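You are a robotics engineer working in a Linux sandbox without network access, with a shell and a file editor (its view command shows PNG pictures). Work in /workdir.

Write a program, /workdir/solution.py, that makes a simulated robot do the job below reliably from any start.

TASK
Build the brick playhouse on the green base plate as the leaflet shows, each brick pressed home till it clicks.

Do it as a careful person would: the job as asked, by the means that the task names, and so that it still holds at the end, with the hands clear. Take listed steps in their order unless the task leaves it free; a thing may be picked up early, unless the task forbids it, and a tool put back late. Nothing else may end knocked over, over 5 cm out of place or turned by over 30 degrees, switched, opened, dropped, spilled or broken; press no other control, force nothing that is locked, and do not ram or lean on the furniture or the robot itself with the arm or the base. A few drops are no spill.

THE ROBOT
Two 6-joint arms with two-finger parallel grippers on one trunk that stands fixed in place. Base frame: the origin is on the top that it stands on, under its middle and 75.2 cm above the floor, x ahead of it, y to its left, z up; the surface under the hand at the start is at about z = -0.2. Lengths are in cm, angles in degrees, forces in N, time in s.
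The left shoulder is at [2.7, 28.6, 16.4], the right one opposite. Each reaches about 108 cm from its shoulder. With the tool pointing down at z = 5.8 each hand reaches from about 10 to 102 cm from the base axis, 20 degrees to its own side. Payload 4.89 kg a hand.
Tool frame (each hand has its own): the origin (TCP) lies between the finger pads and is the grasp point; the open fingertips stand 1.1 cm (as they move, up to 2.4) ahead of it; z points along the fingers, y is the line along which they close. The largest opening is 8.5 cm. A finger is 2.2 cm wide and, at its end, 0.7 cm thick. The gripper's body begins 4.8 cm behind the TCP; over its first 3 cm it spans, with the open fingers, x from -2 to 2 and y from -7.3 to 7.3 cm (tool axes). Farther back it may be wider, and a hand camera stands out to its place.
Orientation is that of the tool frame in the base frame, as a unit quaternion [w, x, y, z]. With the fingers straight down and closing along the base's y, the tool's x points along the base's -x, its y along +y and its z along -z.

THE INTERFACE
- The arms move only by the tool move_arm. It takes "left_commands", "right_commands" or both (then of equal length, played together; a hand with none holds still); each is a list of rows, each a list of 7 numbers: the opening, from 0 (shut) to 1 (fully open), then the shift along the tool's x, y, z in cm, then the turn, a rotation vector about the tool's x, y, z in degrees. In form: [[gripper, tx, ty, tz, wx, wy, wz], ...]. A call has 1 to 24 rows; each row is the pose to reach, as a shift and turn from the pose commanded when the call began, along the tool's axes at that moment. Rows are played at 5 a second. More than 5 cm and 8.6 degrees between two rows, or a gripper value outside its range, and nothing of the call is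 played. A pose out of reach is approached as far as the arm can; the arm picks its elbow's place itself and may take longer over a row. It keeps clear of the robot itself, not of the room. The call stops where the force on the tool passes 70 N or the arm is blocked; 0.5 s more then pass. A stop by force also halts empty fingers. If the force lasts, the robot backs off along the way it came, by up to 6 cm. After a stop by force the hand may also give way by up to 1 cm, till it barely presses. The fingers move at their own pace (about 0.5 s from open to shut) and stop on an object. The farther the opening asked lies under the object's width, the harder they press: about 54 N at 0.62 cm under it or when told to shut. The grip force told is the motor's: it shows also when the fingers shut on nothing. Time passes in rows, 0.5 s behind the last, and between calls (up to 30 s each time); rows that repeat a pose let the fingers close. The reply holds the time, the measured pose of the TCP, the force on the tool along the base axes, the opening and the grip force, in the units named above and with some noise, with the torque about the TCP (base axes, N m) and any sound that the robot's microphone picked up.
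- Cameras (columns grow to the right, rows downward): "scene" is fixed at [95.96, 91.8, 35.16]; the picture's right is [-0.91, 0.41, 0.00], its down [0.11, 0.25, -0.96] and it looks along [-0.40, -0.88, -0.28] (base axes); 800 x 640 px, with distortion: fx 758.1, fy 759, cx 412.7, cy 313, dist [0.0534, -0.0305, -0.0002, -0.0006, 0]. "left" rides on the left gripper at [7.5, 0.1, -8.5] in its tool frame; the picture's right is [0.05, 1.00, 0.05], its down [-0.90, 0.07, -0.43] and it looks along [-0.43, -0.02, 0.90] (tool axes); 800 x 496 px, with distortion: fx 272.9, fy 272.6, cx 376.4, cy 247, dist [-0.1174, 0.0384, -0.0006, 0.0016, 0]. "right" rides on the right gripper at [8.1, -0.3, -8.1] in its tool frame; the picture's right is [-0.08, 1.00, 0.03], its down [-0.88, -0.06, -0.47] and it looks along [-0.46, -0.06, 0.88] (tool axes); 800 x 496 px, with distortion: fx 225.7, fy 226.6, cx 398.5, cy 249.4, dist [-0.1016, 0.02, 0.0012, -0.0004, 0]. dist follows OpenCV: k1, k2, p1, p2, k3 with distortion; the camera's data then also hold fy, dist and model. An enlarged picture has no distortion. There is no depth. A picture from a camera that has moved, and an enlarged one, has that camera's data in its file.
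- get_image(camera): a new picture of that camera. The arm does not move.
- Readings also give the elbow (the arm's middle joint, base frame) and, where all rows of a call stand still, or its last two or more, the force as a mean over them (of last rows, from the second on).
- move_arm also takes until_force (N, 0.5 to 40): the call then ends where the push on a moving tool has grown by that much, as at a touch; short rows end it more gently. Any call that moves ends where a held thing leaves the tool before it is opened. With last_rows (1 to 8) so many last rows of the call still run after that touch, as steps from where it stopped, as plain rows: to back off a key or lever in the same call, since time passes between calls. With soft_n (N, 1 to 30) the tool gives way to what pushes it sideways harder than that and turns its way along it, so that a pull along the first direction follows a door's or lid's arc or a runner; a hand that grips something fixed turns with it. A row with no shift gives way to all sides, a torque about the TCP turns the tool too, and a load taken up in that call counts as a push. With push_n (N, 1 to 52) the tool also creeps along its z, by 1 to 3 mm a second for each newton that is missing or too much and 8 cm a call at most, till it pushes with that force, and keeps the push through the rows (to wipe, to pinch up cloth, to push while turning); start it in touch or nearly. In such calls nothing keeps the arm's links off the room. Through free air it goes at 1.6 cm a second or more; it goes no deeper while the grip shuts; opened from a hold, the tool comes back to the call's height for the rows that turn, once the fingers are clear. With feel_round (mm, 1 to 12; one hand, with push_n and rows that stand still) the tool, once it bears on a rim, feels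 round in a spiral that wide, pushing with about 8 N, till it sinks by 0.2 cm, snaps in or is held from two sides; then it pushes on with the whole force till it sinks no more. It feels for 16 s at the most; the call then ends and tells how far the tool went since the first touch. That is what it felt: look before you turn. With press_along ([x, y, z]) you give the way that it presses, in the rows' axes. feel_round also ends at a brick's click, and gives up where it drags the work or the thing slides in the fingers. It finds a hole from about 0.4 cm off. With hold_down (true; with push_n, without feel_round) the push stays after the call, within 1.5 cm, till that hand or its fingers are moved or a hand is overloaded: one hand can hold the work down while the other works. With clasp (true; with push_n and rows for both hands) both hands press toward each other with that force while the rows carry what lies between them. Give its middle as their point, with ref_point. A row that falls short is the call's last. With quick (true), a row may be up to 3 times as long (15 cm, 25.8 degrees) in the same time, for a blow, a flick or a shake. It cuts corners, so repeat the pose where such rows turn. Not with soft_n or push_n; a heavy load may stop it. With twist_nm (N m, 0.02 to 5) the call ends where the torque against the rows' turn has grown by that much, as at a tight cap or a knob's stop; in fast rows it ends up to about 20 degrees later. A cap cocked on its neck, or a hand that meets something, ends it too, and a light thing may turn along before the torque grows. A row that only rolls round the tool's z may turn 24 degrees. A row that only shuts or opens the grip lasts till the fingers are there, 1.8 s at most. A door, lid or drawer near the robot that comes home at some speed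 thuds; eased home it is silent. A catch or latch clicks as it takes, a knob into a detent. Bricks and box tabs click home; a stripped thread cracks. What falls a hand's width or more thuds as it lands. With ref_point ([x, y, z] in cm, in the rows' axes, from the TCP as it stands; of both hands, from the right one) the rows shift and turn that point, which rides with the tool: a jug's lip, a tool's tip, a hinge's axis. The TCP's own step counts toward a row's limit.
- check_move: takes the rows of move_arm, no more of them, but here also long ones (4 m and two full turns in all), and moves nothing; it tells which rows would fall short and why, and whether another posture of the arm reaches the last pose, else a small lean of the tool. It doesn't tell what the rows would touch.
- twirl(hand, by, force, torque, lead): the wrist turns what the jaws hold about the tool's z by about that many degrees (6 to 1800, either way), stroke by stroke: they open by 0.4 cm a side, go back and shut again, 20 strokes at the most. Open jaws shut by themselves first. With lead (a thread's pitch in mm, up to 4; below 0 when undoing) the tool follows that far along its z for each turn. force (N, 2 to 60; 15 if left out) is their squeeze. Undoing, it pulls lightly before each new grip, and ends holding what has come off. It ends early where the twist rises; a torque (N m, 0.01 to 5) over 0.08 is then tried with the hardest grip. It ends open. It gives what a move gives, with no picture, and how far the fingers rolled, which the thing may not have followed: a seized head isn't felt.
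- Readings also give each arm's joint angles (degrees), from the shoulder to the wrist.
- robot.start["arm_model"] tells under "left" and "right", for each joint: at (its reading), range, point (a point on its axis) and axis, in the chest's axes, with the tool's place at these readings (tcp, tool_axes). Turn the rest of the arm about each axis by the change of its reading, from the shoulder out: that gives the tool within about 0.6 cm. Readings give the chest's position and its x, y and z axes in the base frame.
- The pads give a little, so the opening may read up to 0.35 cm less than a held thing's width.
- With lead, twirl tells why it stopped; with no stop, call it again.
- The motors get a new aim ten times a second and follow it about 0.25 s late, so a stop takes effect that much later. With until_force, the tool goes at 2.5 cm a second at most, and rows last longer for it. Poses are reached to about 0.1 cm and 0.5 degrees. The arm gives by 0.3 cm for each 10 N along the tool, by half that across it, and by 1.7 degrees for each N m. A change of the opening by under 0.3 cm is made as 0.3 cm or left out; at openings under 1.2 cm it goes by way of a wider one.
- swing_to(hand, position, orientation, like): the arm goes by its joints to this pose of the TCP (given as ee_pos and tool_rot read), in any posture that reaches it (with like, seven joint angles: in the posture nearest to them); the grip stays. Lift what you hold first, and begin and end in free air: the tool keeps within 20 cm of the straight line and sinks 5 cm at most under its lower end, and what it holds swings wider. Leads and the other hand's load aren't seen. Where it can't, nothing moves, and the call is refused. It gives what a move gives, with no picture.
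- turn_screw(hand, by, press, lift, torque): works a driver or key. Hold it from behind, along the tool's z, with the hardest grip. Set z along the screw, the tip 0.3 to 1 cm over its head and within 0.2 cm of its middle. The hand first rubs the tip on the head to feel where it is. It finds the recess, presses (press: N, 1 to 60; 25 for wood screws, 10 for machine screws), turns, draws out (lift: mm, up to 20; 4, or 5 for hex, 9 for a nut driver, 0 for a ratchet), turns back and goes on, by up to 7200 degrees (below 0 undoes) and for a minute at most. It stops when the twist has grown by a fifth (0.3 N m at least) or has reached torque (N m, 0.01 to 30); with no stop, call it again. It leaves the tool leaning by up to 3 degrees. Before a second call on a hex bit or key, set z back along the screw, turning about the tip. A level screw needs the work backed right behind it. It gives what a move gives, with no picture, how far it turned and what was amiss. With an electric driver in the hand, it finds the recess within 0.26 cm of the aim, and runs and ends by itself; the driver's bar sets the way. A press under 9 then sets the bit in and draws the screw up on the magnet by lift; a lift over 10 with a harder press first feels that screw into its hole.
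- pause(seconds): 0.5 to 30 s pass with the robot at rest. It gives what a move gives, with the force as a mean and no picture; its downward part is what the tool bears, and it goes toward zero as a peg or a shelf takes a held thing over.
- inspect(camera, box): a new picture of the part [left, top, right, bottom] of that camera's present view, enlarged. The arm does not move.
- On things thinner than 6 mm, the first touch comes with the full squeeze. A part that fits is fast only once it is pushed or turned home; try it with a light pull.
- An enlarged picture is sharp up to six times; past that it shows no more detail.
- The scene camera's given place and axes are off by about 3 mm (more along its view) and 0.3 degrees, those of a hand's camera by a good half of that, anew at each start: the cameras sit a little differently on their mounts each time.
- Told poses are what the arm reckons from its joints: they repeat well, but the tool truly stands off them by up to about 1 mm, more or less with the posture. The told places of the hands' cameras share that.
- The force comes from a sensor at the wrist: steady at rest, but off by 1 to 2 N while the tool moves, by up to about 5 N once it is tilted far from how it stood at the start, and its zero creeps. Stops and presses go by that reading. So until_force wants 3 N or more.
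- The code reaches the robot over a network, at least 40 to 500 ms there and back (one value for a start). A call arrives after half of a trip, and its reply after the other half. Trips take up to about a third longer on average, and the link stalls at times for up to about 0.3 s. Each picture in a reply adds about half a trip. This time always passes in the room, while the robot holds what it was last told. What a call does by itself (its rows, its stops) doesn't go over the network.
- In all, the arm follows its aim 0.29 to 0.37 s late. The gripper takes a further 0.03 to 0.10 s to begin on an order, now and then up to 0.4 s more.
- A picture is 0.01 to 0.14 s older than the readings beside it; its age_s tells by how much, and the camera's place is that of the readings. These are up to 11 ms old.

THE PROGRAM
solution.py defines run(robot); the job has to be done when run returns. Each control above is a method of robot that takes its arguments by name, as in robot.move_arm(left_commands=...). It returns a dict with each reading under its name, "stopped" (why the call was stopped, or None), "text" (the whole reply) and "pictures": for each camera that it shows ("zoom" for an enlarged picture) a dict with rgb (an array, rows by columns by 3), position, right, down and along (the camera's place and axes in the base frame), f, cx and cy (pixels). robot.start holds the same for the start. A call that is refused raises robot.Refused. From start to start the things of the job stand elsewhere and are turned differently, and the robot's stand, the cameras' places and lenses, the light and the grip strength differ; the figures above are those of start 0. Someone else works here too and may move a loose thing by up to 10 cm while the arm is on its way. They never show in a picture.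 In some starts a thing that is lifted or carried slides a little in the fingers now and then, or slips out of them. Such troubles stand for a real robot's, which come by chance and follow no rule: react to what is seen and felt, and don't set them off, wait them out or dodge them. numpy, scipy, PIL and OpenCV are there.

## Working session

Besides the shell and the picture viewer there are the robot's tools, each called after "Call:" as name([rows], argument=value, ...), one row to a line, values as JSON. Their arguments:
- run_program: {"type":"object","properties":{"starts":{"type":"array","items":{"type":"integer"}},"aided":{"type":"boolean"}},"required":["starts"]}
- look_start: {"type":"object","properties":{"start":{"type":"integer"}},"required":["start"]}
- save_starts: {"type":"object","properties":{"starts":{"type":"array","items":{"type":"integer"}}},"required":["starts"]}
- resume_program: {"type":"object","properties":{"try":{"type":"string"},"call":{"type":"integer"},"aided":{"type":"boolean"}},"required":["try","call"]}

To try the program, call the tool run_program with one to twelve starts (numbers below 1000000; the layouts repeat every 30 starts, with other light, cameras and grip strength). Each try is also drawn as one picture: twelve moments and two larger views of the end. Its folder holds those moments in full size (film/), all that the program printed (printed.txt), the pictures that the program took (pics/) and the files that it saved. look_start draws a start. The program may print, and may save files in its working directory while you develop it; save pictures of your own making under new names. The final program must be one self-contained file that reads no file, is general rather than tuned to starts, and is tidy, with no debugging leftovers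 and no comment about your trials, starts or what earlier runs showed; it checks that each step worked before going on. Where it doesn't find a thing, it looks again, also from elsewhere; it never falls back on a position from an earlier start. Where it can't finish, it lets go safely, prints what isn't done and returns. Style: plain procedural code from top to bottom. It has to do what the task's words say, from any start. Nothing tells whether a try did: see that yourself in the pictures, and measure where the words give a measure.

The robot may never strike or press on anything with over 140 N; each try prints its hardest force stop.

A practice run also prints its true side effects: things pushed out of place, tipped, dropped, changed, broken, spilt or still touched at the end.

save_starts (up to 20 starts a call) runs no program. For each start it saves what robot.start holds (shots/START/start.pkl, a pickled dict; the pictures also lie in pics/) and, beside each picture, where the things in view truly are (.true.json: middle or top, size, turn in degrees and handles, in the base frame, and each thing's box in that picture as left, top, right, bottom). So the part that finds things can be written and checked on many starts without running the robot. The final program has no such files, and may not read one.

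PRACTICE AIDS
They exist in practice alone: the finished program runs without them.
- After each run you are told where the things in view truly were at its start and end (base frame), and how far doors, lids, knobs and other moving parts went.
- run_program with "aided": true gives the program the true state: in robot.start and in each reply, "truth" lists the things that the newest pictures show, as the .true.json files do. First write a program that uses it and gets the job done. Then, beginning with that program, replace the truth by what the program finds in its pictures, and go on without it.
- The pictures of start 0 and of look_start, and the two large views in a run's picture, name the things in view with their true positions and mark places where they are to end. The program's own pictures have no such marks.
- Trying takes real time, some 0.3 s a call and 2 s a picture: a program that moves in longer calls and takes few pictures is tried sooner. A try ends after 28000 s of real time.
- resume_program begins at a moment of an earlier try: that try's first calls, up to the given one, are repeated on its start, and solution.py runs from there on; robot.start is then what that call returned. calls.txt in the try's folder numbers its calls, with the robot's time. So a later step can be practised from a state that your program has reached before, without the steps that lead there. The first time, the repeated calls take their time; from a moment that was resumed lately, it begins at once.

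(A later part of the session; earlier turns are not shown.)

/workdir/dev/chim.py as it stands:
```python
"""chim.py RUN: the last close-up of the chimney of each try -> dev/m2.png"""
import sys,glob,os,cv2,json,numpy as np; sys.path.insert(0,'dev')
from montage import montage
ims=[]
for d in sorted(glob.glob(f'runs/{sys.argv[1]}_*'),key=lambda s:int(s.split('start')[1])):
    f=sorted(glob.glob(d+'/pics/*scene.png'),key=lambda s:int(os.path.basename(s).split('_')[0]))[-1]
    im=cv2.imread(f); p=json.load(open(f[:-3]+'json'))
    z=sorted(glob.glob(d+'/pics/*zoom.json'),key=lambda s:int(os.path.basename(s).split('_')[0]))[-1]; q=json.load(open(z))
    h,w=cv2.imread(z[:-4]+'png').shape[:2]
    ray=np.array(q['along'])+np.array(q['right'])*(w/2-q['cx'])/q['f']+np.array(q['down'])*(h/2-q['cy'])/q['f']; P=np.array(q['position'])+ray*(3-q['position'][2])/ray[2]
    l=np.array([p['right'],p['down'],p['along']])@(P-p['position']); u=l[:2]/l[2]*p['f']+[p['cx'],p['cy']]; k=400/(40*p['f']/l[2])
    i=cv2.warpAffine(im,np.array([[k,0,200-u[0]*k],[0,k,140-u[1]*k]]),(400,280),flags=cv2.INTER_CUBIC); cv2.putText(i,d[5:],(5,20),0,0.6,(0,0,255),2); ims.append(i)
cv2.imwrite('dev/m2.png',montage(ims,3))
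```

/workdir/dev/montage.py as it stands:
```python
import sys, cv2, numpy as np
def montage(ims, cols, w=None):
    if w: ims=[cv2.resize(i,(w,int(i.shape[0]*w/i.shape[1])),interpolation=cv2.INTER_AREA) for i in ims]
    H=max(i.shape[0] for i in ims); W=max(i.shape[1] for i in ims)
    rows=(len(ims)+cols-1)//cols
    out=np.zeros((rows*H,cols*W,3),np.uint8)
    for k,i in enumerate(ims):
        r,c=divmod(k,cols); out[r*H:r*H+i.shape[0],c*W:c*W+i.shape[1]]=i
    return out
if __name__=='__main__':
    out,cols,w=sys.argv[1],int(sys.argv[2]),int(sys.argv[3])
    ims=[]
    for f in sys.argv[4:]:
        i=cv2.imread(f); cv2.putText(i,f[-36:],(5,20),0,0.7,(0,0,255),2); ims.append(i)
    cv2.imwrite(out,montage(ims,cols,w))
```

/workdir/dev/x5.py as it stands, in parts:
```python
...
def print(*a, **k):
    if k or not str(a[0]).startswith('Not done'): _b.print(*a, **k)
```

View /workdir/dev/m2.png

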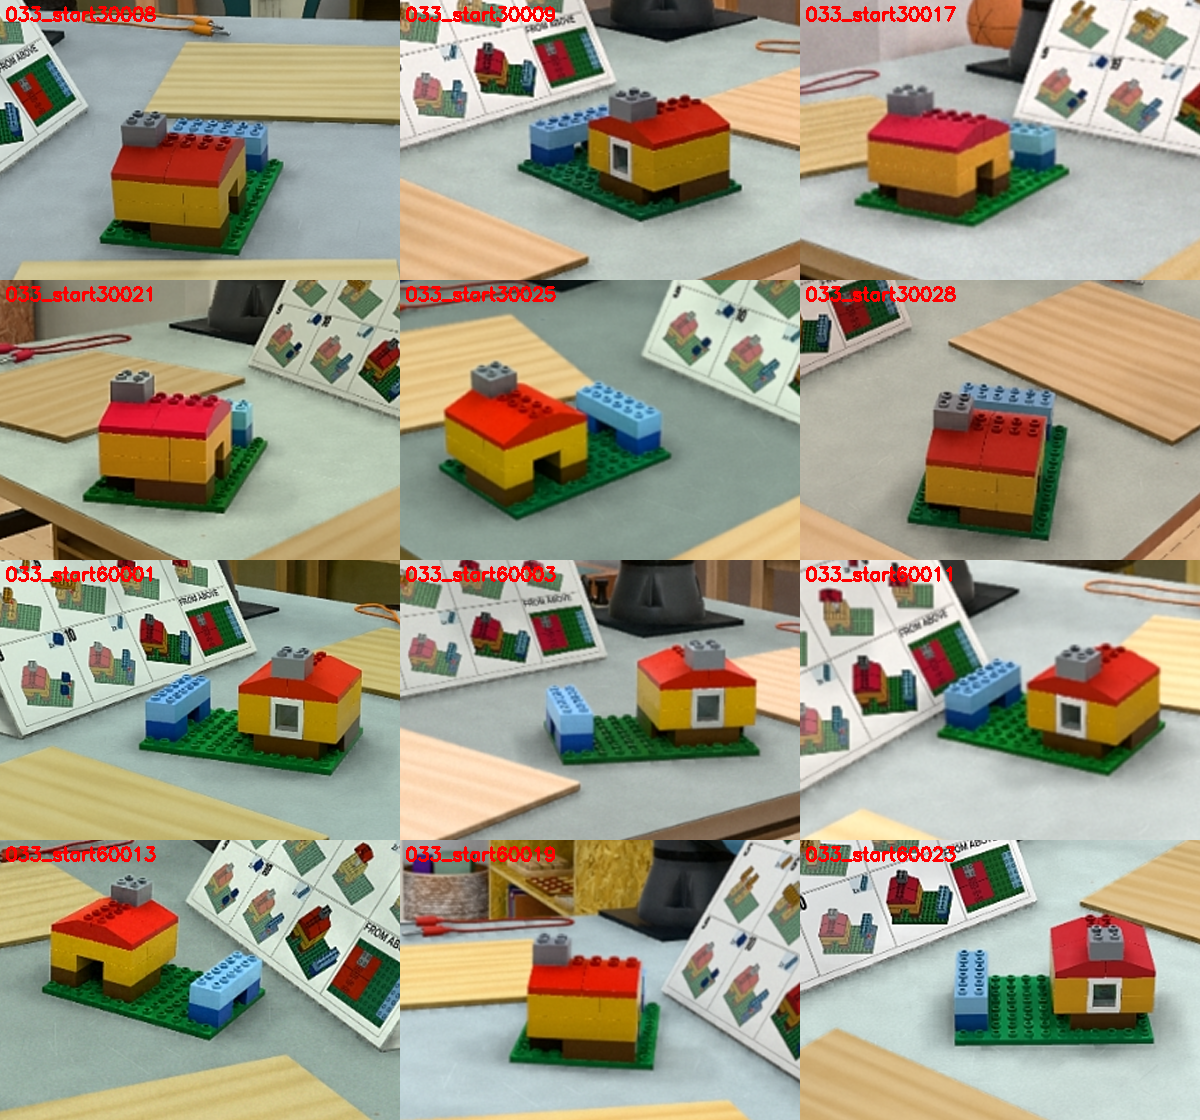

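Call:
run_program(starts=[90000,90002,90004,90005,90007,90011,90014,90016,90020,90023,90024,90027])

```text
start 90000: the program ran to its end; ended at 1086 s after 618 calls; force stops 0; side effects: none; picture: runs/041_start90000/film.png
truly, at the start (base frame, cm): green base plate middle [45.6, 5.2, 0.4], turned -73.0 degrees; brown two-by-four brick middle [49.5, -40.1, 1.8], turned -10.0 degrees; brown two-by-four brick middle [39.0, 23.6, 1.8], turned -151.0 degrees; brown two-by-four brick middle [54.6, 47.0, 1.8], turned 61.0 degrees; white one-by-two window frame middle [66.0, -37.0, 2.8], turned -69.0 degrees; yellow two-by-four brick middle [44.8, -22.8, 1.8], turned 153.0 degrees; yellow two-by-four brick middle [57.7, 38.9, 1.8], turned 71.0 degrees; yellow two-by-two brick middle [62.9, 39.0, 1.8], turned 175.0 degrees; yellow two-by-two brick middle [62.3, 21.3, 1.8], turned 87.0 degrees; yellow two-by-four brick middle [39.7, -27.9, 1.8], turned -68.0 degrees; yellow two-by-four brick middle [63.1, 46.2, 1.8], turned 157.0 degrees; yellow two-by-six brick middle [47.5, 26.8, 1.8], turned -110.0 degrees; red three-by-three sloped brick middle [56.0, -24.3, 1.8], turned -90.0 degrees; red three-by-three sloped brick middle [68.3, -14.1, 1.0], turned -90.0 degrees; red three-by-three sloped brick middle [35.4, -31.1, 1.8], turned 3.0 degrees; red three-by-three sloped brick middle [50.7, -18.2, 1.8], turned -171.0 degrees
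truly, at the end (base frame, cm): green base plate middle [40.3, 7.9, 0.4], turned -74.0 degrees; brown two-by-four brick middle [44.1, 0.7, 1.6], turned -164.0 degrees; brown two-by-four brick middle [42.3, 6.9, 1.6], turned -164.0 degrees; brown two-by-four brick middle [38.6, 2.5, 1.6], turned 106.0 degrees; white one-by-two window frame middle [37.8, 2.2, 4.5], turned 106.0 degrees; yellow two-by-four brick middle [39.2, 6.0, 3.6], turned -164.0 degrees; yellow two-by-four brick middle [41.0, -0.2, 5.5], turned 16.0 degrees; yellow two-by-two brick middle [45.6, 1.1, 3.6], turned -164.0 degrees; yellow two-by-two brick middle [43.9, 7.3, 3.6], turned -164.0 degrees; yellow two-by-four brick middle [39.2, 6.0, 5.5], turned -164.0 degrees; yellow two-by-four brick middle [41.0, -0.2, 3.6], turned 16.0 degrees; yellow two-by-six brick middle [44.7, 4.2, 5.5], turned 106.0 degrees; red three-by-three sloped brick middle [40.0, 0.4, 7.4], turned -74.0 degrees; red three-by-three sloped brick middle [38.7, 5.0, 7.4], turned 106.0 degrees; red three-by-three sloped brick middle [43.3, 6.3, 7.4], turned 106.0 degrees; red three-by-three sloped brick middle [44.6, 1.7, 7.4], turned -74.0 degrees

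start 90002: the program ran to its end; ended at 848 s after 572 calls; force stops 0; side effects: none; picture: runs/041_start90002/film.png
truly, at the start (base frame, cm): green base plate middle [49.3, 4.2, 0.0], turned -144.0 degrees; brown two-by-four brick middle [62.6, 27.2, 1.5], turned 54.0 degrees; brown two-by-four brick middle [47.1, -27.0, 1.5], turned -144.0 degrees; brown two-by-four brick middle [39.4, 21.8, 1.5], turned -178.0 degrees; white one-by-two window frame middle [71.6, -39.7, 1.6], turned -25.0 degrees; yellow two-by-four brick middle [59.7, 46.6, 1.5], turned 161.0 degrees; yellow two-by-four brick middle [61.8, -41.0, 1.5], turned 88.0 degrees; yellow two-by-two brick middle [39.6, -19.1, 1.5], turned -60.0 degrees; yellow two-by-two brick middle [53.5, 33.8, 1.5], turned 161.0 degrees; yellow two-by-four brick middle [37.8, -26.5, 1.5], turned -33.0 degrees; yellow two-by-four brick middle [51.8, 45.6, 1.5], turned -83.0 degrees; yellow two-by-six brick middle [37.5, 34.9, 1.5], turned 102.0 degrees; red three-by-three sloped brick middle [54.8, -22.6, 1.5], turned -111.0 degrees; red three-by-three sloped brick middle [61.8, -33.7, 1.5], turned -172.0 degrees; red three-by-three sloped brick middle [35.6, -35.2, 1.5], turned -172.0 degrees; red three-by-three sloped brick middle [63.0, -23.8, 1.5], turned 133.0 degrees
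truly, at the end (base frame, cm): green base plate middle [49.6, 4.1, 0.0], turned -146.0 degrees; brown two-by-four brick middle [55.4, 4.2, 1.3], turned 34.0 degrees; brown two-by-four brick middle [55.4, 9.9, 1.3], turned -56.0 degrees; brown two-by-four brick middle [50.1, 6.4, 1.3], turned 124.0 degrees; white one-by-two window frame middle [55.9, 3.5, 4.2], turned -146.0 degrees; yellow two-by-four brick middle [57.2, 7.3, 3.2], turned 124.0 degrees; yellow two-by-four brick middle [51.9, 3.7, 5.1], turned 124.0 degrees; yellow two-by-two brick middle [54.5, 11.2, 3.2], turned -56.0 degrees; yellow two-by-two brick middle [49.2, 7.7, 3.2], turned -56.0 degrees; yellow two-by-four brick middle [57.2, 7.3, 5.1], turned 124.0 degrees; yellow two-by-four brick middle [51.9, 3.7, 3.2], turned 124.0 degrees; yellow two-by-six brick middle [51.9, 9.5, 5.1], turned -146.0 degrees; red three-by-three sloped brick middle [57.0, 6.2, 7.1], turned 34.0 degrees; red three-by-three sloped brick middle [54.3, 10.1, 7.1], turned 34.0 degrees; red three-by-three sloped brick middle [53.0, 3.5, 7.1], turned -146.0 degrees; red three-by-three sloped brick middle [50.3, 7.5, 7.1], turned -146.0 degrees

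start 90004: the program ran to its end; ended at 880 s after 573 calls; force stops 0; side effects: none; picture: runs/041_start90004/film.png
truly, at the start (base frame, cm): green base plate middle [59.9, -15.6, 0.3], turned 12.0 degrees; brown two-by-four brick middle [64.2, 12.3, 1.7], turned 20.0 degrees; brown two-by-four brick middle [45.2, -29.0, 1.7], turned -84.0 degrees; brown two-by-four brick middle [56.5, 26.2, 1.7], turned -172.0 degrees; white one-by-two window frame middle [65.0, -48.3, 2.7], turned 136.0 degrees; yellow two-by-four brick middle [43.1, 10.5, 1.7], turned -39.0 degrees; yellow two-by-four brick middle [40.6, 30.3, 1.7], turned 103.0 degrees; yellow two-by-two brick middle [39.0, -29.6, 1.7], turned -152.0 degrees; yellow two-by-two brick middle [70.2, 17.3, 1.7], turned -165.0 degrees; yellow two-by-four brick middle [48.3, -39.9, 1.7], turned -46.0 degrees; yellow two-by-four brick middle [51.5, -48.8, 1.7], turned 88.0 degrees; yellow two-by-six brick middle [52.5, 16.1, 1.7], turned -85.0 degrees; red three-by-three sloped brick middle [64.5, -30.9, 1.7], turned -172.0 degrees; red three-by-three sloped brick middle [57.9, -52.3, 1.7], turned -8.0 degrees; red three-by-three sloped brick middle [38.9, -51.6, 1.7], turned -142.0 degrees; red three-by-three sloped brick middle [57.3, -30.6, 1.7], turned 36.0 degrees
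truly, at the end (base frame, cm): green base plate middle [60.3, -15.8, 0.3], turned 12.0 degrees; brown two-by-four brick middle [67.8, -12.5, 1.6], turned -78.0 degrees; brown two-by-four brick middle [61.6, -13.9, 1.6], turned -78.0 degrees; brown two-by-four brick middle [65.7, -17.9, 1.6], turned -168.0 degrees; white one-by-two window frame middle [65.8, -18.7, 4.5], turned 12.0 degrees; yellow two-by-four brick middle [62.2, -17.0, 3.5], turned -78.0 degrees; yellow two-by-four brick middle [68.5, -15.7, 3.5], turned 102.0 degrees; yellow two-by-two brick middle [61.2, -12.3, 3.5], turned -168.0 degrees; yellow two-by-two brick middle [67.5, -11.0, 3.5], turned 12.0 degrees; yellow two-by-four brick middle [68.5, -15.7, 5.4], turned -78.0 degrees; yellow two-by-four brick middle [62.2, -17.0, 5.4], turned 102.0 degrees; yellow two-by-six brick middle [64.4, -11.6, 5.4], turned 12.0 degrees; red three-by-three sloped brick middle [63.1, -17.6, 7.4], turned -168.0 degrees; red three-by-three sloped brick middle [62.2, -12.9, 7.3], turned -168.0 degrees; red three-by-three sloped brick middle [66.9, -11.9, 7.3], turned 12.0 degrees; red three-by-three sloped brick middle [67.8, -16.6, 7.4], turned 12.0 degrees

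start 90005: the program ran to its end; ended at 1018 s after 607 calls; force stops 0; side effects: none; picture: runs/041_start90005/film.png
truly, at the start (base frame, cm): green base plate middle [54.7, -1.7, 0.2], turned -8.0 degrees; brown two-by-four brick middle [42.5, -21.6, 1.6], turned -168.0 degrees; brown two-by-four brick middle [36.5, -27.5, 1.6], turned -63.0 degrees; brown two-by-four brick middle [65.8, 30.6, 1.6], turned 45.0 degrees; white one-by-two window frame middle [64.4, -37.6, 2.6], turned 144.0 degrees; yellow two-by-four brick middle [59.5, 27.1, 1.6], turned -103.0 degrees; yellow two-by-four brick middle [45.8, -37.8, 1.6], turned 1.0 degrees; yellow two-by-two brick middle [33.6, -20.1, 1.6], turned -24.0 degrees; yellow two-by-two brick middle [57.3, 42.4, 0.8], turned -120.0 degrees; yellow two-by-four brick middle [46.6, 29.6, 1.6], turned 52.0 degrees; yellow two-by-four brick middle [53.0, 18.7, 1.6], turned -136.0 degrees; yellow two-by-six brick middle [42.5, 40.2, 1.6], turned -64.0 degrees; red three-by-three sloped brick middle [50.2, -22.1, 1.6], turned -13.0 degrees; red three-by-three sloped brick middle [55.5, -43.3, 1.6], turned 145.0 degrees; red three-by-three sloped brick middle [35.7, -42.3, 1.6], turned 161.0 degrees; red three-by-three sloped brick middle [60.3, -24.9, 1.6], turned -81.0 degrees
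truly, at the end (base frame, cm): green base plate middle [55.0, -1.8, 0.2], turned -8.0 degrees; brown two-by-four brick middle [63.2, -1.4, 1.5], turned -98.0 degrees; brown two-by-four brick middle [59.3, -5.6, 1.5], turned -8.0 degrees; brown two-by-four brick middle [56.8, -0.4, 1.5], turned 82.0 degrees; white one-by-two window frame middle [59.2, -6.4, 4.4], turned -8.0 degrees; yellow two-by-four brick middle [56.4, -3.6, 5.3], turned 82.0 degrees; yellow two-by-four brick middle [62.7, -4.5, 3.4], turned 82.0 degrees; yellow two-by-two brick middle [63.4, 0.2, 3.4], turned -8.0 degrees; yellow two-by-two brick middle [57.1, 1.2, 3.4], turned -8.0 degrees; yellow two-by-four brick middle [62.7, -4.5, 5.3], turned 82.0 degrees; yellow two-by-four brick middle [56.4, -3.6, 3.4], turned 82.0 degrees; yellow two-by-six brick middle [60.2, 0.7, 5.3], turned 172.0 degrees; red three-by-three sloped brick middle [57.8, 0.2, 7.2], turned 172.0 degrees; red three-by-three sloped brick middle [62.5, -0.5, 7.2], turned -8.0 degrees; red three-by-three sloped brick middle [57.1, -4.5, 7.2], turned 172.0 degrees; red three-by-three sloped brick middle [61.8, -5.2, 7.2], turned -8.0 degrees

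start 90007: the program ran to its end; ended at 1051 s after 596 calls; force stops 0; side effects: none; picture: runs/041_start90007/film.png
truly, at the start (base frame, cm): green base plate middle [54.9, 4.2, 0.1], turned 112.0 degrees; brown two-by-four brick middle [59.3, 51.9, 1.6], turned 54.0 degrees; brown two-by-four brick middle [39.3, -17.2, 1.6], turned -101.0 degrees; brown two-by-four brick middle [48.9, -15.0, 1.6], turned -16.0 degrees; white one-by-two window frame middle [64.4, -36.5, 2.5], turned 136.0 degrees; yellow two-by-four brick middle [50.0, 52.2, 1.6], turned -167.0 degrees; yellow two-by-four brick middle [43.9, -30.2, 1.6], turned -176.0 degrees; yellow two-by-two brick middle [43.7, -25.4, 1.6], turned -76.0 degrees; yellow two-by-two brick middle [52.3, 31.2, 1.6], turned 172.0 degrees; yellow two-by-four brick middle [47.5, 39.1, 1.6], turned 85.0 degrees; yellow two-by-four brick middle [63.5, 29.4, 1.6], turned 29.0 degrees; yellow two-by-six brick middle [41.2, 53.2, 1.6], turned 115.0 degrees; red three-by-three sloped brick middle [60.4, -14.8, 1.6], turned 17.0 degrees; red three-by-three sloped brick middle [62.2, -29.3, 1.6], turned 147.0 degrees; red three-by-three sloped brick middle [34.8, -31.2, 1.6], turned 46.0 degrees; red three-by-three sloped brick middle [54.0, -25.1, 1.6], turned 118.0 degrees
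truly, at the end (base frame, cm): green base plate middle [56.8, 10.0, 0.1], turned 111.0 degrees; brown two-by-four brick middle [55.6, 4.4, 1.4], turned -69.0 degrees; brown two-by-four brick middle [61.2, 3.1, 1.4], turned -159.0 degrees; brown two-by-four brick middle [58.9, 9.1, 1.4], turned 21.0 degrees; white one-by-two window frame middle [54.9, 4.1, 4.3], turned 111.0 degrees; yellow two-by-four brick middle [58.3, 2.0, 5.2], turned 21.0 degrees; yellow two-by-four brick middle [55.9, 7.9, 5.2], turned -159.0 degrees; yellow two-by-two brick middle [60.4, 9.7, 3.3], turned 21.0 degrees; yellow two-by-two brick middle [62.7, 3.7, 3.3], turned -159.0 degrees; yellow two-by-four brick middle [58.3, 2.0, 3.3], turned 21.0 degrees; yellow two-by-four brick middle [55.9, 7.9, 3.3], turned -159.0 degrees; yellow two-by-six brick middle [61.6, 6.7, 5.2], turned -69.0 degrees; red three-by-three sloped brick middle [57.2, 2.4, 7.2], turned -69.0 degrees; red three-by-three sloped brick middle [55.5, 6.9, 7.2], turned 111.0 degrees; red three-by-three sloped brick middle [59.9, 8.6, 7.2], turned 111.0 degrees; red three-by-three sloped brick middle [61.7, 4.2, 7.2], turned -68.0 degrees

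start 90011: the program ran to its end; ended at 947 s after 588 calls; force stops 0; side effects: none; picture: runs/041_start90011/film.png
truly, at the start (base frame, cm): green base plate middle [47.2, 11.1, -0.1], turned -178.0 degrees; brown two-by-four brick middle [53.0, -38.2, 1.4], turned 81.0 degrees; brown two-by-four brick middle [48.6, -14.4, 1.4], turned 121.0 degrees; brown two-by-four brick middle [67.2, 48.6, 1.4], turned 103.0 degrees; white one-by-two window frame middle [65.9, -19.3, 2.3], turned 68.0 degrees; yellow two-by-four brick middle [60.6, 49.1, 1.4], turned -56.0 degrees; yellow two-by-four brick middle [63.5, 31.1, 1.4], turned 117.0 degrees; yellow two-by-two brick middle [39.5, -10.1, 1.4], turned 63.0 degrees; yellow two-by-two brick middle [68.4, 40.3, 1.4], turned 100.0 degrees; yellow two-by-four brick middle [42.8, -22.3, 1.4], turned -74.0 degrees; yellow two-by-four brick middle [52.1, 50.0, 1.4], turned 14.0 degrees; yellow two-by-six brick middle [57.9, 40.1, 1.4], turned -5.0 degrees; red three-by-three sloped brick middle [60.1, -15.2, 1.4], turned -165.0 degrees; red three-by-three sloped brick middle [55.0, -28.7, 1.4], turned 24.0 degrees; red three-by-three sloped brick middle [43.2, -39.2, 1.1], turned 33.0 degrees; red three-by-three sloped brick middle [56.5, -21.9, 1.4], turned -12.0 degrees
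truly, at the end (base frame, cm): green base plate middle [52.0, 4.4, -0.1], turned -179.0 degrees; brown two-by-four brick middle [56.9, 1.4, 1.2], turned 1.0 degrees; brown two-by-four brick middle [59.9, 6.2, 1.2], turned -89.0 degrees; brown two-by-four brick middle [53.5, 6.1, 1.2], turned -89.0 degrees; white one-by-two window frame middle [56.9, 0.6, 4.1], turned 1.0 degrees; yellow two-by-four brick middle [60.0, 3.0, 3.1], turned -89.0 degrees; yellow two-by-four brick middle [53.6, 2.9, 5.1], turned 91.0 degrees; yellow two-by-two brick middle [53.5, 7.7, 3.1], turned 91.0 degrees; yellow two-by-two brick middle [59.9, 7.8, 3.1], turned -89.0 degrees; yellow two-by-four brick middle [60.0, 3.0, 5.1], turned -89.0 degrees; yellow two-by-four brick middle [53.6, 2.9, 3.1], turned -88.0 degrees; yellow two-by-six brick middle [56.7, 7.8, 5.1], turned 1.0 degrees; red three-by-three sloped brick middle [54.4, 2.1, 7.0], turned -178.0 degrees; red three-by-three sloped brick middle [54.3, 6.9, 7.0], turned -179.0 degrees; red three-by-three sloped brick middle [59.2, 2.2, 7.0], turned 1.0 degrees; red three-by-three sloped brick middle [59.1, 7.0, 7.0], turned 2.0 degrees

start 90014: the program ran to its end; ended at 922 s after 601 calls; force stops 0; side effects: none; picture: runs/041_start90014/film.png
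truly, at the start (base frame, cm): green base plate middle [55.8, 5.0, 0.3], turned -14.0 degrees; brown two-by-four brick middle [49.9, 21.1, 1.7], turned -67.0 degrees; brown two-by-four brick middle [41.6, 40.8, 1.7], turned -139.0 degrees; brown two-by-four brick middle [66.9, -21.0, 1.7], turned -64.0 degrees; white one-by-two window frame middle [60.2, 27.7, 2.7], turned 40.0 degrees; yellow two-by-four brick middle [41.0, -35.8, 1.7], turned -92.0 degrees; yellow two-by-four brick middle [59.1, -17.8, 1.7], turned 173.0 degrees; yellow two-by-two brick middle [50.4, 32.9, 1.7], turned 88.0 degrees; yellow two-by-two brick middle [58.3, 22.1, 1.7], turned 53.0 degrees; yellow two-by-four brick middle [53.7, 42.9, 1.7], turned -97.0 degrees; yellow two-by-four brick middle [40.7, -15.0, 1.7], turned 34.0 degrees; yellow two-by-six brick middle [46.7, -34.7, 1.7], turned -109.0 degrees; red three-by-three sloped brick middle [69.4, 36.2, 1.7], turned -163.0 degrees; red three-by-three sloped brick middle [64.6, -46.5, 0.9], turned -110.0 degrees; red three-by-three sloped brick middle [41.6, 22.8, 1.7], turned -166.0 degrees; red three-by-three sloped brick middle [59.1, 34.3, 1.7], turned 4.0 degrees
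truly, at the end (base frame, cm): green base plate middle [56.2, 4.9, 0.3], turned -15.0 degrees; brown two-by-four brick middle [60.0, 0.5, 1.6], turned -15.0 degrees; brown two-by-four brick middle [64.3, 4.4, 1.6], turned -105.0 degrees; brown two-by-four brick middle [58.1, 6.0, 1.6], turned 75.0 degrees; white one-by-two window frame middle [59.8, -0.2, 4.5], turned -15.0 degrees; yellow two-by-four brick middle [63.5, 1.3, 5.4], turned -105.0 degrees; yellow two-by-four brick middle [57.3, 2.9, 3.5], turned 75.0 degrees; yellow two-by-two brick middle [64.7, 5.9, 3.5], turned -105.0 degrees; yellow two-by-two brick middle [58.6, 7.6, 3.5], turned 75.0 degrees; yellow two-by-four brick middle [63.5, 1.3, 3.5], turned -105.0 degrees; yellow two-by-four brick middle [57.3, 2.9, 5.4], turned -105.0 degrees; yellow two-by-six brick middle [61.6, 6.7, 5.4], turned 165.0 degrees; red three-by-three sloped brick middle [57.9, 1.9, 7.3], turned 165.0 degrees; red three-by-three sloped brick middle [59.1, 6.6, 7.3], turned 165.0 degrees; red three-by-three sloped brick middle [63.8, 5.3, 7.3], turned -15.0 degrees; red three-by-three sloped brick middle [62.5, 0.7, 7.3], turned -15.0 degrees

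start 90016: the program ran to its end; ended at 991 s after 569 calls; force stops 0; side effects: none; picture: runs/041_start90016/film.png
truly, at the start (base frame, cm): green base plate middle [46.5, -5.2, -0.1], turned -38.0 degrees; brown two-by-four brick middle [45.4, -44.3, 1.3], turned 107.0 degrees; brown two-by-four brick middle [53.5, 41.3, 1.3], turned 32.0 degrees; brown two-by-four brick middle [67.5, 43.8, 1.3], turned 24.0 degrees; white one-by-two window frame middle [60.2, -41.0, 2.3], turned -119.0 degrees; yellow two-by-four brick middle [44.5, 38.5, 1.3], turned 9.0 degrees; yellow two-by-four brick middle [39.3, 39.3, 1.3], turned 96.0 degrees; yellow two-by-two brick middle [53.2, -41.1, 1.3], turned 118.0 degrees; yellow two-by-two brick middle [72.0, 31.4, 0.9], turned -78.0 degrees; yellow two-by-four brick middle [42.1, -29.2, 1.3], turned 70.0 degrees; yellow two-by-four brick middle [50.5, -25.8, 1.3], turned 102.0 degrees; yellow two-by-six brick middle [48.6, 21.9, 1.3], turned 58.0 degrees; red three-by-three sloped brick middle [63.8, -24.7, 1.3], turned -9.0 degrees; red three-by-three sloped brick middle [67.2, -48.5, 1.3], turned -98.0 degrees; red three-by-three sloped brick middle [66.1, -37.6, 1.3], turned -178.0 degrees; red three-by-three sloped brick middle [58.2, -31.2, 1.3], turned -42.0 degrees
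truly, at the end (base frame, cm): green base plate middle [46.5, -5.2, -0.1], turned -38.0 degrees; brown two-by-four brick middle [48.3, -10.7, 1.1], turned 142.0 degrees; brown two-by-four brick middle [53.8, -9.0, 1.1], turned 52.0 degrees; brown two-by-four brick middle [48.8, -5.0, 1.1], turned 52.0 degrees; white one-by-two window frame middle [47.8, -11.4, 4.0], turned 142.0 degrees; yellow two-by-four brick middle [46.8, -7.5, 3.1], turned -128.0 degrees; yellow two-by-four brick middle [51.8, -11.5, 3.1], turned 52.0 degrees; yellow two-by-two brick middle [54.8, -7.7, 3.1], turned -128.0 degrees; yellow two-by-two brick middle [49.8, -3.7, 3.1], turned -38.0 degrees; yellow two-by-four brick middle [46.8, -7.5, 5.0], turned 52.0 degrees; yellow two-by-four brick middle [51.8, -11.5, 5.0], turned 52.0 degrees; yellow two-by-six brick middle [52.3, -5.7, 5.0], turned -38.0 degrees; red three-by-three sloped brick middle [50.7, -11.6, 6.9], turned -38.0 degrees; red three-by-three sloped brick middle [49.9, -4.9, 6.9], turned 142.0 degrees; red three-by-three sloped brick middle [46.9, -8.6, 6.9], turned 142.0 degrees; red three-by-three sloped brick middle [53.6, -7.8, 6.9], turned -39.0 degrees

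start 90020: the program ran to its end; ended at 950 s after 583 calls; force stops 0; side effects: none; picture: runs/041_start90020/film.png
truly, at the start (base frame, cm): green base plate middle [50.7, 3.9, 0.2], turned 168.0 degrees; brown two-by-four brick middle [44.7, -43.2, 1.6], turned 78.0 degrees; brown two-by-four brick middle [64.2, 35.4, 1.6], turned 132.0 degrees; brown two-by-four brick middle [57.5, 42.8, 1.6], turned -92.0 degrees; white one-by-two window frame middle [59.9, -29.3, 2.6], turned 12.0 degrees; yellow two-by-four brick middle [42.2, 25.8, 1.6], turned 67.0 degrees; yellow two-by-four brick middle [43.7, -21.3, 1.6], turned -22.0 degrees; yellow two-by-two brick middle [41.9, -30.5, 1.6], turned 126.0 degrees; yellow two-by-two brick middle [67.2, 23.9, 1.6], turned -123.0 degrees; yellow two-by-four brick middle [34.8, -28.5, 1.6], turned -82.0 degrees; yellow two-by-four brick middle [69.7, 39.1, 1.6], turned -59.0 degrees; yellow two-by-six brick middle [51.7, 26.4, 1.6], turned 119.0 degrees; red three-by-three sloped brick middle [53.7, -19.1, 1.6], turned 85.0 degrees; red three-by-three sloped brick middle [57.2, -46.1, 0.8], turned -88.0 degrees; red three-by-three sloped brick middle [36.9, -44.0, 1.6], turned -5.0 degrees; red three-by-three sloped brick middle [51.2, -26.9, 1.6], turned -103.0 degrees
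truly, at the end (base frame, cm): green base plate middle [51.1, 3.9, 0.2], turned 166.0 degrees; brown two-by-four brick middle [59.3, 3.6, 1.5], turned -104.0 degrees; brown two-by-four brick middle [53.1, 5.1, 1.5], turned -104.0 degrees; brown two-by-four brick middle [55.0, -0.3, 1.5], turned 166.0 degrees; white one-by-two window frame middle [54.8, -1.1, 4.4], turned -14.0 degrees; yellow two-by-four brick middle [52.3, 2.0, 3.4], turned -104.0 degrees; yellow two-by-four brick middle [58.5, 0.5, 3.4], turned -104.0 degrees; yellow two-by-two brick middle [59.7, 5.1, 3.4], turned -104.0 degrees; yellow two-by-two brick middle [53.5, 6.6, 3.4], turned -14.0 degrees; yellow two-by-four brick middle [52.3, 2.0, 5.3], turned -104.0 degrees; yellow two-by-four brick middle [58.5, 0.5, 5.3], turned -104.0 degrees; yellow two-by-six brick middle [56.6, 5.9, 5.3], turned 166.0 degrees; red three-by-three sloped brick middle [54.0, 5.7, 7.2], turned 166.0 degrees; red three-by-three sloped brick middle [57.5, -0.1, 7.2], turned -14.0 degrees; red three-by-three sloped brick middle [58.7, 4.5, 7.2], turned -14.0 degrees; red three-by-three sloped brick middle [52.9, 1.0, 7.2], turned 166.0 degrees

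start 90023: the program ran to its end; ended at 1209 s after 680 calls; force stops 0; side effects: none; picture: runs/041_start90023/film.png
truly, at the start (base frame, cm): green base plate middle [48.5, 5.2, -0.3], turned 43.0 degrees; brown two-by-four brick middle [54.5, 51.6, 1.1], turned -49.0 degrees; brown two-by-four brick middle [56.0, 30.7, 1.1], turned 164.0 degrees; brown two-by-four brick middle [55.8, -36.8, 1.1], turned 152.0 degrees; white one-by-two window frame middle [69.7, -20.0, 1.3], turned -59.0 degrees; yellow two-by-four brick middle [37.1, -30.3, 1.1], turned 74.0 degrees; yellow two-by-four brick middle [49.7, -24.8, 1.1], turned 110.0 degrees; yellow two-by-two brick middle [63.1, 29.0, 1.1], turned 154.0 degrees; yellow two-by-two brick middle [64.2, -11.2, 1.1], turned 156.0 degrees; yellow two-by-four brick middle [64.9, 41.1, 1.1], turned 94.0 degrees; yellow two-by-four brick middle [41.4, -19.4, 1.1], turned 90.0 degrees; yellow two-by-six brick middle [60.5, -27.8, 1.1], turned -64.0 degrees; red three-by-three sloped brick middle [47.1, 43.3, 1.1], turned -143.0 degrees; red three-by-three sloped brick middle [42.4, 50.5, 1.1], turned 82.0 degrees; red three-by-three sloped brick middle [36.6, -37.0, 1.0], turned -86.0 degrees; red three-by-three sloped brick middle [46.6, 29.3, 1.1], turned 173.0 degrees
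truly, at the end (base frame, cm): green base plate middle [42.7, 3.5, -0.3], turned 41.0 degrees; brown two-by-four brick middle [42.9, 5.8, 0.9], turned 131.0 degrees; brown two-by-four brick middle [47.7, 10.0, 0.9], turned 131.0 degrees; brown two-by-four brick middle [48.5, 4.3, 0.9], turned -139.0 degrees; white one-by-two window frame middle [49.0, 3.7, 3.8], turned -138.0 degrees; yellow two-by-four brick middle [49.8, 7.6, 4.8], turned -49.0 degrees; yellow two-by-four brick middle [49.8, 7.6, 2.9], turned 131.0 degrees; yellow two-by-two brick middle [41.8, 7.0, 2.9], turned -138.0 degrees; yellow two-by-two brick middle [46.6, 11.2, 2.9], turned -48.0 degrees; yellow two-by-four brick middle [45.0, 3.4, 4.8], turned 131.0 degrees; yellow two-by-four brick middle [45.0, 3.4, 2.9], turned -49.0 degrees; yellow two-by-six brick middle [44.2, 9.1, 4.8], turned 42.0 degrees; red three-by-three sloped brick middle [46.1, 3.3, 6.7], turned -139.0 degrees; red three-by-three sloped brick middle [49.7, 6.5, 6.7], turned 41.0 degrees; red three-by-three sloped brick middle [43.0, 6.9, 6.7], turned -139.0 degrees; red three-by-three sloped brick middle [46.5, 10.1, 6.7], turned 41.0 degrees

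start 90024: the program ran to its end; ended at 1039 s after 604 calls; force stops 0; side effects: none; picture: runs/041_start90024/film.png
truly, at the start (base frame, cm): green base plate middle [44.6, -3.7, -0.1], turned -18.0 degrees; brown two-by-four brick middle [45.8, -31.2, 1.4], turned -139.0 degrees; brown two-by-four brick middle [49.0, 25.2, 1.4], turned -157.0 degrees; brown two-by-four brick middle [62.1, 37.8, 1.4], turned -34.0 degrees; white one-by-two window frame middle [72.6, -43.7, 1.5], turned 167.0 degrees; yellow two-by-four brick middle [50.0, -24.5, 1.4], turned 127.0 degrees; yellow two-by-four brick middle [58.4, 22.2, 1.4], turned 169.0 degrees; yellow two-by-two brick middle [41.5, -21.9, 1.4], turned 142.0 degrees; yellow two-by-two brick middle [63.0, 29.0, 1.4], turned -68.0 degrees; yellow two-by-four brick middle [48.6, -38.8, 1.4], turned -152.0 degrees; yellow two-by-four brick middle [51.3, 31.4, 1.4], turned -166.0 degrees; yellow two-by-six brick middle [49.2, 48.0, 1.1], turned 85.0 degrees; red three-by-three sloped brick middle [66.5, -23.1, 1.4], turned 180.0 degrees; red three-by-three sloped brick middle [59.4, -39.1, 1.4], turned 174.0 degrees; red three-by-three sloped brick middle [40.5, -36.5, 1.4], turned 33.0 degrees; red three-by-three sloped brick middle [59.6, -27.9, 1.4], turned -101.0 degrees
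truly, at the end (base frame, cm): green base plate middle [44.5, -3.6, -0.1], turned -21.0 degrees; brown two-by-four brick middle [52.5, -4.9, 1.2], turned -111.0 degrees; brown two-by-four brick middle [46.5, -2.6, 1.2], turned -111.0 degrees; brown two-by-four brick middle [47.8, -8.3, 1.2], turned -21.0 degrees; white one-by-two window frame middle [47.5, -9.0, 4.1], turned -21.0 degrees; yellow two-by-four brick middle [51.4, -7.9, 5.0], turned 69.0 degrees; yellow two-by-four brick middle [51.4, -7.9, 3.1], turned 69.0 degrees; yellow two-by-two brick middle [47.1, -1.1, 3.1], turned 159.0 degrees; yellow two-by-two brick middle [53.1, -3.4, 3.1], turned 69.0 degrees; yellow two-by-four brick middle [45.4, -5.6, 5.0], turned 69.0 degrees; yellow two-by-four brick middle [45.4, -5.6, 3.1], turned 69.0 degrees; yellow two-by-six brick middle [50.1, -2.3, 5.0], turned -21.0 degrees; red three-by-three sloped brick middle [47.5, -2.2, 7.0], turned 159.0 degrees; red three-by-three sloped brick middle [45.9, -6.7, 7.0], turned 159.0 degrees; red three-by-three sloped brick middle [50.4, -8.4, 7.0], turned -21.0 degrees; red three-by-three sloped brick middle [52.0, -3.9, 7.0], turned -21.0 degrees

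start 90027: the program ran to its end; ended at 1015 s after 580 calls; force stops 1, the hardest at 98 N; side effects: none; picture: runs/041_start90027/film.png
truly, at the start (base frame, cm): green base plate middle [48.5, 10.7, 0.1], turned -79.0 degrees; brown two-by-four brick middle [55.7, 36.3, 1.5], turned 4.0 degrees; brown two-by-four brick middle [42.5, -21.3, 1.5], turned -147.0 degrees; brown two-by-four brick middle [57.3, 49.9, 1.5], turned -49.0 degrees; white one-by-two window frame middle [66.7, -39.3, 1.7], turned -77.0 degrees; yellow two-by-four brick middle [35.8, 33.0, 1.5], turned -71.0 degrees; yellow two-by-four brick middle [43.9, 43.2, 1.5], turned -171.0 degrees; yellow two-by-two brick middle [49.6, 51.8, 1.5], turned -50.0 degrees; yellow two-by-two brick middle [38.2, -11.9, 1.5], turned -7.0 degrees; yellow two-by-four brick middle [45.3, -11.8, 1.5], turned -19.0 degrees; yellow two-by-four brick middle [56.6, -34.8, 1.5], turned 33.0 degrees; yellow two-by-six brick middle [40.4, 52.1, 1.5], turned -168.0 degrees; red three-by-three sloped brick middle [65.2, -14.1, 1.5], turned -62.0 degrees; red three-by-three sloped brick middle [54.5, -10.6, 1.5], turned 174.0 degrees; red three-by-three sloped brick middle [61.4, -26.5, 1.5], turned 81.0 degrees; red three-by-three sloped brick middle [56.0, -18.8, 1.5], turned 56.0 degrees
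truly, at the end (base frame, cm): green base plate middle [39.2, 10.7, 0.1], turned -82.0 degrees; brown two-by-four brick middle [41.0, 9.3, 1.4], turned -172.0 degrees; brown two-by-four brick middle [42.0, 3.0, 1.4], turned 8.0 degrees; brown two-by-four brick middle [36.7, 5.4, 1.4], turned -82.0 degrees; white one-by-two window frame middle [35.9, 5.3, 4.2], turned 98.0 degrees; yellow two-by-four brick middle [37.8, 8.8, 3.3], turned -172.0 degrees; yellow two-by-four brick middle [38.8, 2.5, 3.3], turned 8.0 degrees; yellow two-by-two brick middle [43.5, 3.2, 3.3], turned 9.0 degrees; yellow two-by-two brick middle [42.6, 9.5, 3.3], turned -171.0 degrees; yellow two-by-four brick middle [37.8, 8.8, 5.2], turned -172.0 degrees; yellow two-by-four brick middle [38.8, 2.5, 5.2], turned 8.0 degrees; yellow two-by-six brick middle [43.1, 6.4, 5.2], turned 98.0 degrees; red three-by-three sloped brick middle [42.6, 3.9, 7.1], turned -82.0 degrees; red three-by-three sloped brick middle [37.2, 7.9, 7.1], turned 98.0 degrees; red three-by-three sloped brick middle [41.9, 8.6, 7.1], turned 98.0 degrees; red three-by-three sloped brick middle [37.9, 3.2, 7.1], turned -82.0 degrees
```

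```bash
cd /workdir; cat runs/041_*/printed.txt | head; python3 dev/chim.py 041; python3 dev/stand.py 041; awk '{d=$2-p; p=$2; if ($4=="get_image") printf "\n%s@%d:",$1,$2; else if ($4=="inspect") printf " i"; else printf " %.1f",d}' runs/041_start90027/calls.txt
```

```text
041_start90000 [30.5  2.6  4.1] moved [ 1.  -0.5 -2.1]
041_start90002 [30.7 -3.4 12.6] moved [-0.1  1.7  0.3]
041_start90004 [27.6 -5.4  9.8] moved [1.6 0.5 4.6]
041_start90005 [27.1  1.4 -5.1] moved [ 0.8  0.2 -2.8]
041_start90007 [29.1  5.  -5.9] moved [-1.  -0.3  1.6]
041_start90011 [27.7  0.7  1.2] moved [ 1.1 -0.5 -2.6]
041_start90014 [28.3  3.9 -3.8] moved [ 0.7  0.2 -2.1]
041_start90016 [ 28.6   2.3 -14. ] moved [ 0.5 -0.5 -0.6]
041_start90020 [ 25.7   4.1 -10.4] moved [0.6 2.7 3.6]
041_start90023 [32.   8.2 -6.7] moved [-0.6  2.7  0.4]
041_start90024 [29.9 -9.2  3.4] moved [-0.1 -0.1  2.5]
041_start90027 [27.5  1.1 -2.2] moved [ 0.9 -1.4 -1.6]

1@0: 3.5 1.3 i 1.9 i 3.9 i 5.5 1.9 i 3.9 i 2.9 4.9 2.3 i 1.7 i 4.1 i 5.5 1.7 i 3.9 i 2.9 3.4 1.3 2.9 3.6 i 5.4 1.7 i 4.0 i 2.9 3.8 1.5 1.5 2.5 i i 3.1 i i 2.8 i i 2.4 i i 3.4 i i 2.1 i i 2.3 i i 2.0 i i 2.1 2.1 i 4.1 i
71@127: 2.5 i 1.6 3.7 2.2 1.5
78@139: 5.7 i 3.6 i 1.6 1.2 1.4 1.3 1.4 1.5 1.5 1.7 i 4.6 2.1 i
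95@169: 2.6 i 1.6 3.8 1.5 1.5
102@180: 5.9 1.3 i 4.3 i 1.5 1.3 1.3 1.3 1.6 1.5 1.5 1.7 i 5.5 2.3 2.1 i
121@216: 2.5 i 1.6 3.7 2.2 1.5
128@228: 5.9 1.7 i 4.5 i 3.5 i 1.5 1.3 1.3 1.3 1.3 1.4 1.3 1.7 1.5 1.5 1.7 i 1.9 2.9 1.3 1.4 1.3 1.3 1.3 1.4 1.7 1.1 1.5 1.7 i 5.5 2.0 3.4 i
165@291: 2.6 i 1.4 4.5 2.5 1.5
172@304: 6.0 1.9 i 3.6 i 1.5 1.3 1.3 1.3 1.6 1.4 1.5 i 6.0 2.3 3.5 i
190@340: 2.7 i 1.7 3.7 2.1 1.6
197@352: 5.9 2.1 i 5.5 i 1.5 1.3 1.3 1.3 1.3 1.5 1.5 1.5 i 3.2 i
214@381: 2.5 i 1.7 3.7 1.5 1.5
221@393: 5.1 i 5.4 i 1.6 1.3 1.3 1.3 1.5 1.9 1.5 1.7 i 4.8 i
237@422: 2.4 i 1.6 3.8 2.1 1.6
244@434: 5.9 i 2.1 i 4.3 i 1.5 1.3 1.3 1.3 1.5 1.5 1.7 i 3.9 5.1 1.1 i
263@469: 2.5 i 1.7 3.7 1.5 1.5
270@480: 5.9 1.7 i 2.1 i 4.5 i 1.5 1.3 1.3 1.3 1.5 1.5 1.5 1.9 i 4.1 i
289@512: 2.5 i 1.6 3.8 1.5 1.5
296@524: 5.3 i 4.4 i 1.5 1.3 1.3 1.3 1.3 1.5 1.5 1.6 1.5 i 3.3 i
313@552: 2.7 i 1.6 3.7 1.5 1.5
320@563: 6.1 2.9 i 4.4 i 1.6 1.3 1.3 1.3 1.3 1.5 1.5 1.5 1.7 i 5.7 2.1 1.9 i
340@601: 2.5 i 1.7 3.7 1.5 1.5
347@612: 5.7 i 4.4 i 3.4 i 1.6 1.3 1.3 1.3 1.5 1.5 1.5 1.7 i 4.2 2.4 i
366@646: 2.4 i 1.7 3.7 1.5 1.5
373@657: 6.1 1.1 i 4.1 i 3.3 i 1.6 1.3 1.3 1.3 1.2 1.5 1.6 1.5 1.5 i 3.3 i
393@690: 2.4 i 1.6 3.8 1.5 1.5
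400@701: 4.5 i 4.5 i 1.5 1.4 1.3 1.3 1.3 1.3 1.3 1.7 1.4 1.5 1.5 i 4.0 i
419@731: 2.3 i 1.8 3.9 1.1 6.1 1.5
427@748: 4.5 i 4.4 i 1.7 1.6 1.6 i 2.2 3.4 1.3 1.3 1.3 1.3 1.3 1.5 1.5 2.0 i 2.9 i
449@784: 2.4 i 2.0 3.9 1.1 1.7 1.5
457@797: 5.3 i 4.5 i 2.1 1.5 1.7 i 1.5 3.5 1.3 1.3 1.3 1.3 1.3 1.5 1.5 1.9 i 4.0 i
479@835: 2.6 i 1.6 3.7 1.6 1.5
486@846: 5.9 2.3 i 3.8 i 1.5 1.4 1.3 1.3 1.5 1.5 1.5 1.9 i 4.2 2.3 i
504@878: 2.5 i 1.7 3.7 1.5 1.5
511@890: 5.9 1.1 i 5.0 i 3.7 i 1.6 1.3 1.3 1.3 1.3 1.5 1.5 1.7 i 2.8 i
530@922: 4.5 i 1.7 3.6 1.5 1.6
537@935: 5.3 i 5.1 i 3.8 i 1.6 1.2 1.4 1.3 1.5 1.5 1.7 i 3.4 i
554@965: 2.6 i 1.7 3.7 1.5 1.5
561@976: 5.9 4.3 i 4.4 i 3.8 i 1.6 1.3 1.3 1.3 1.3 1.5 1.5 1.7 i 5.3 1.9
580@1014:
```

View /workdir/dev/m2.png

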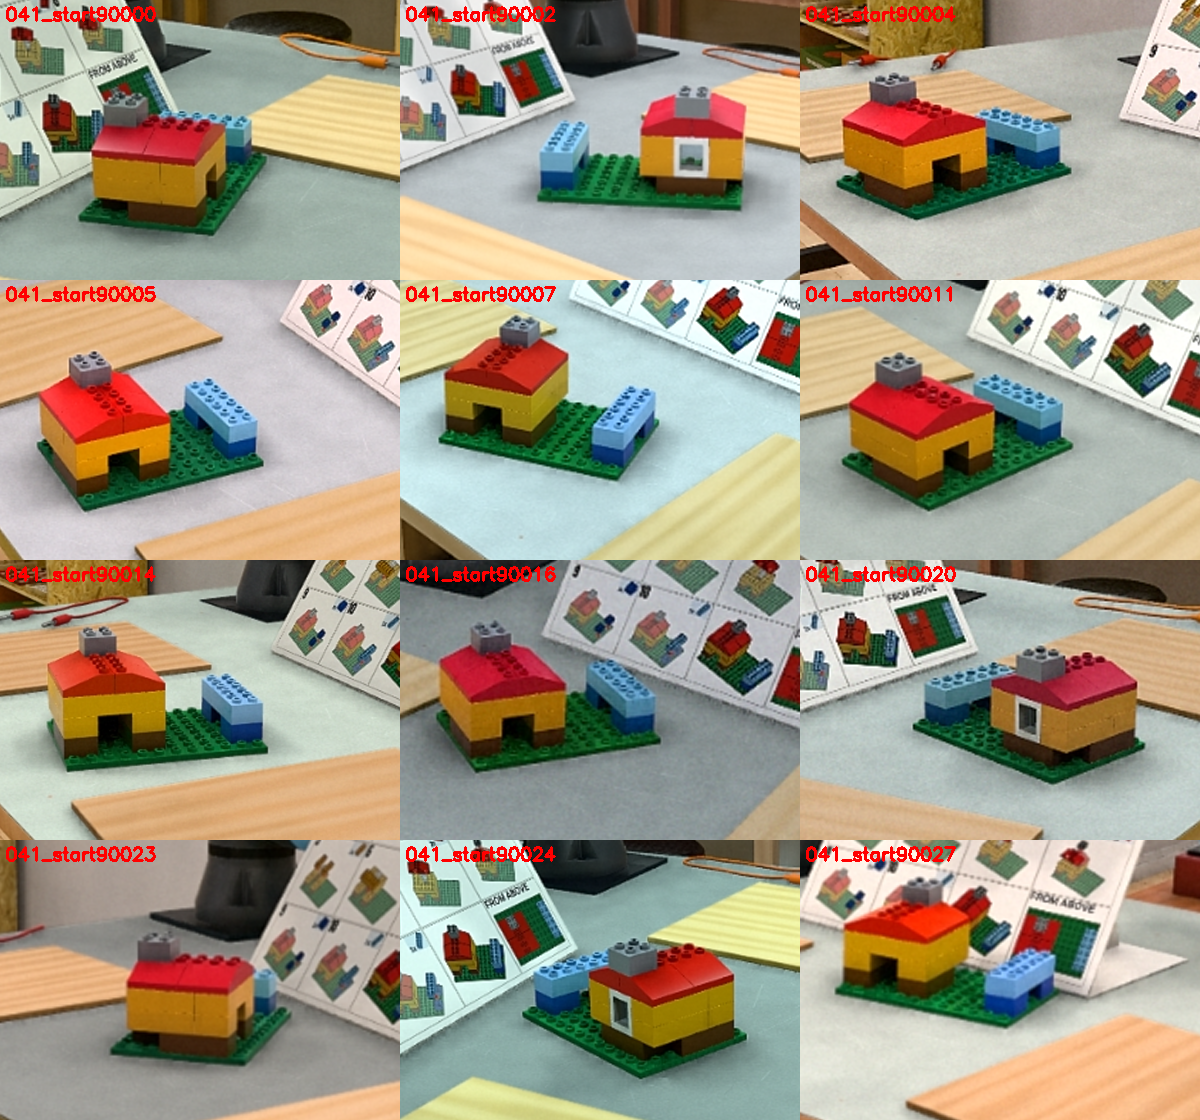

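```bash
cd /workdir && cat > solution.py <<'E'
def run(robot):
    print("\n".join(l for l in robot.start["text"].split("\n") if not any(k in l for k in ("joint","elbow","chest"))))
E
```

```text
(no output)
```

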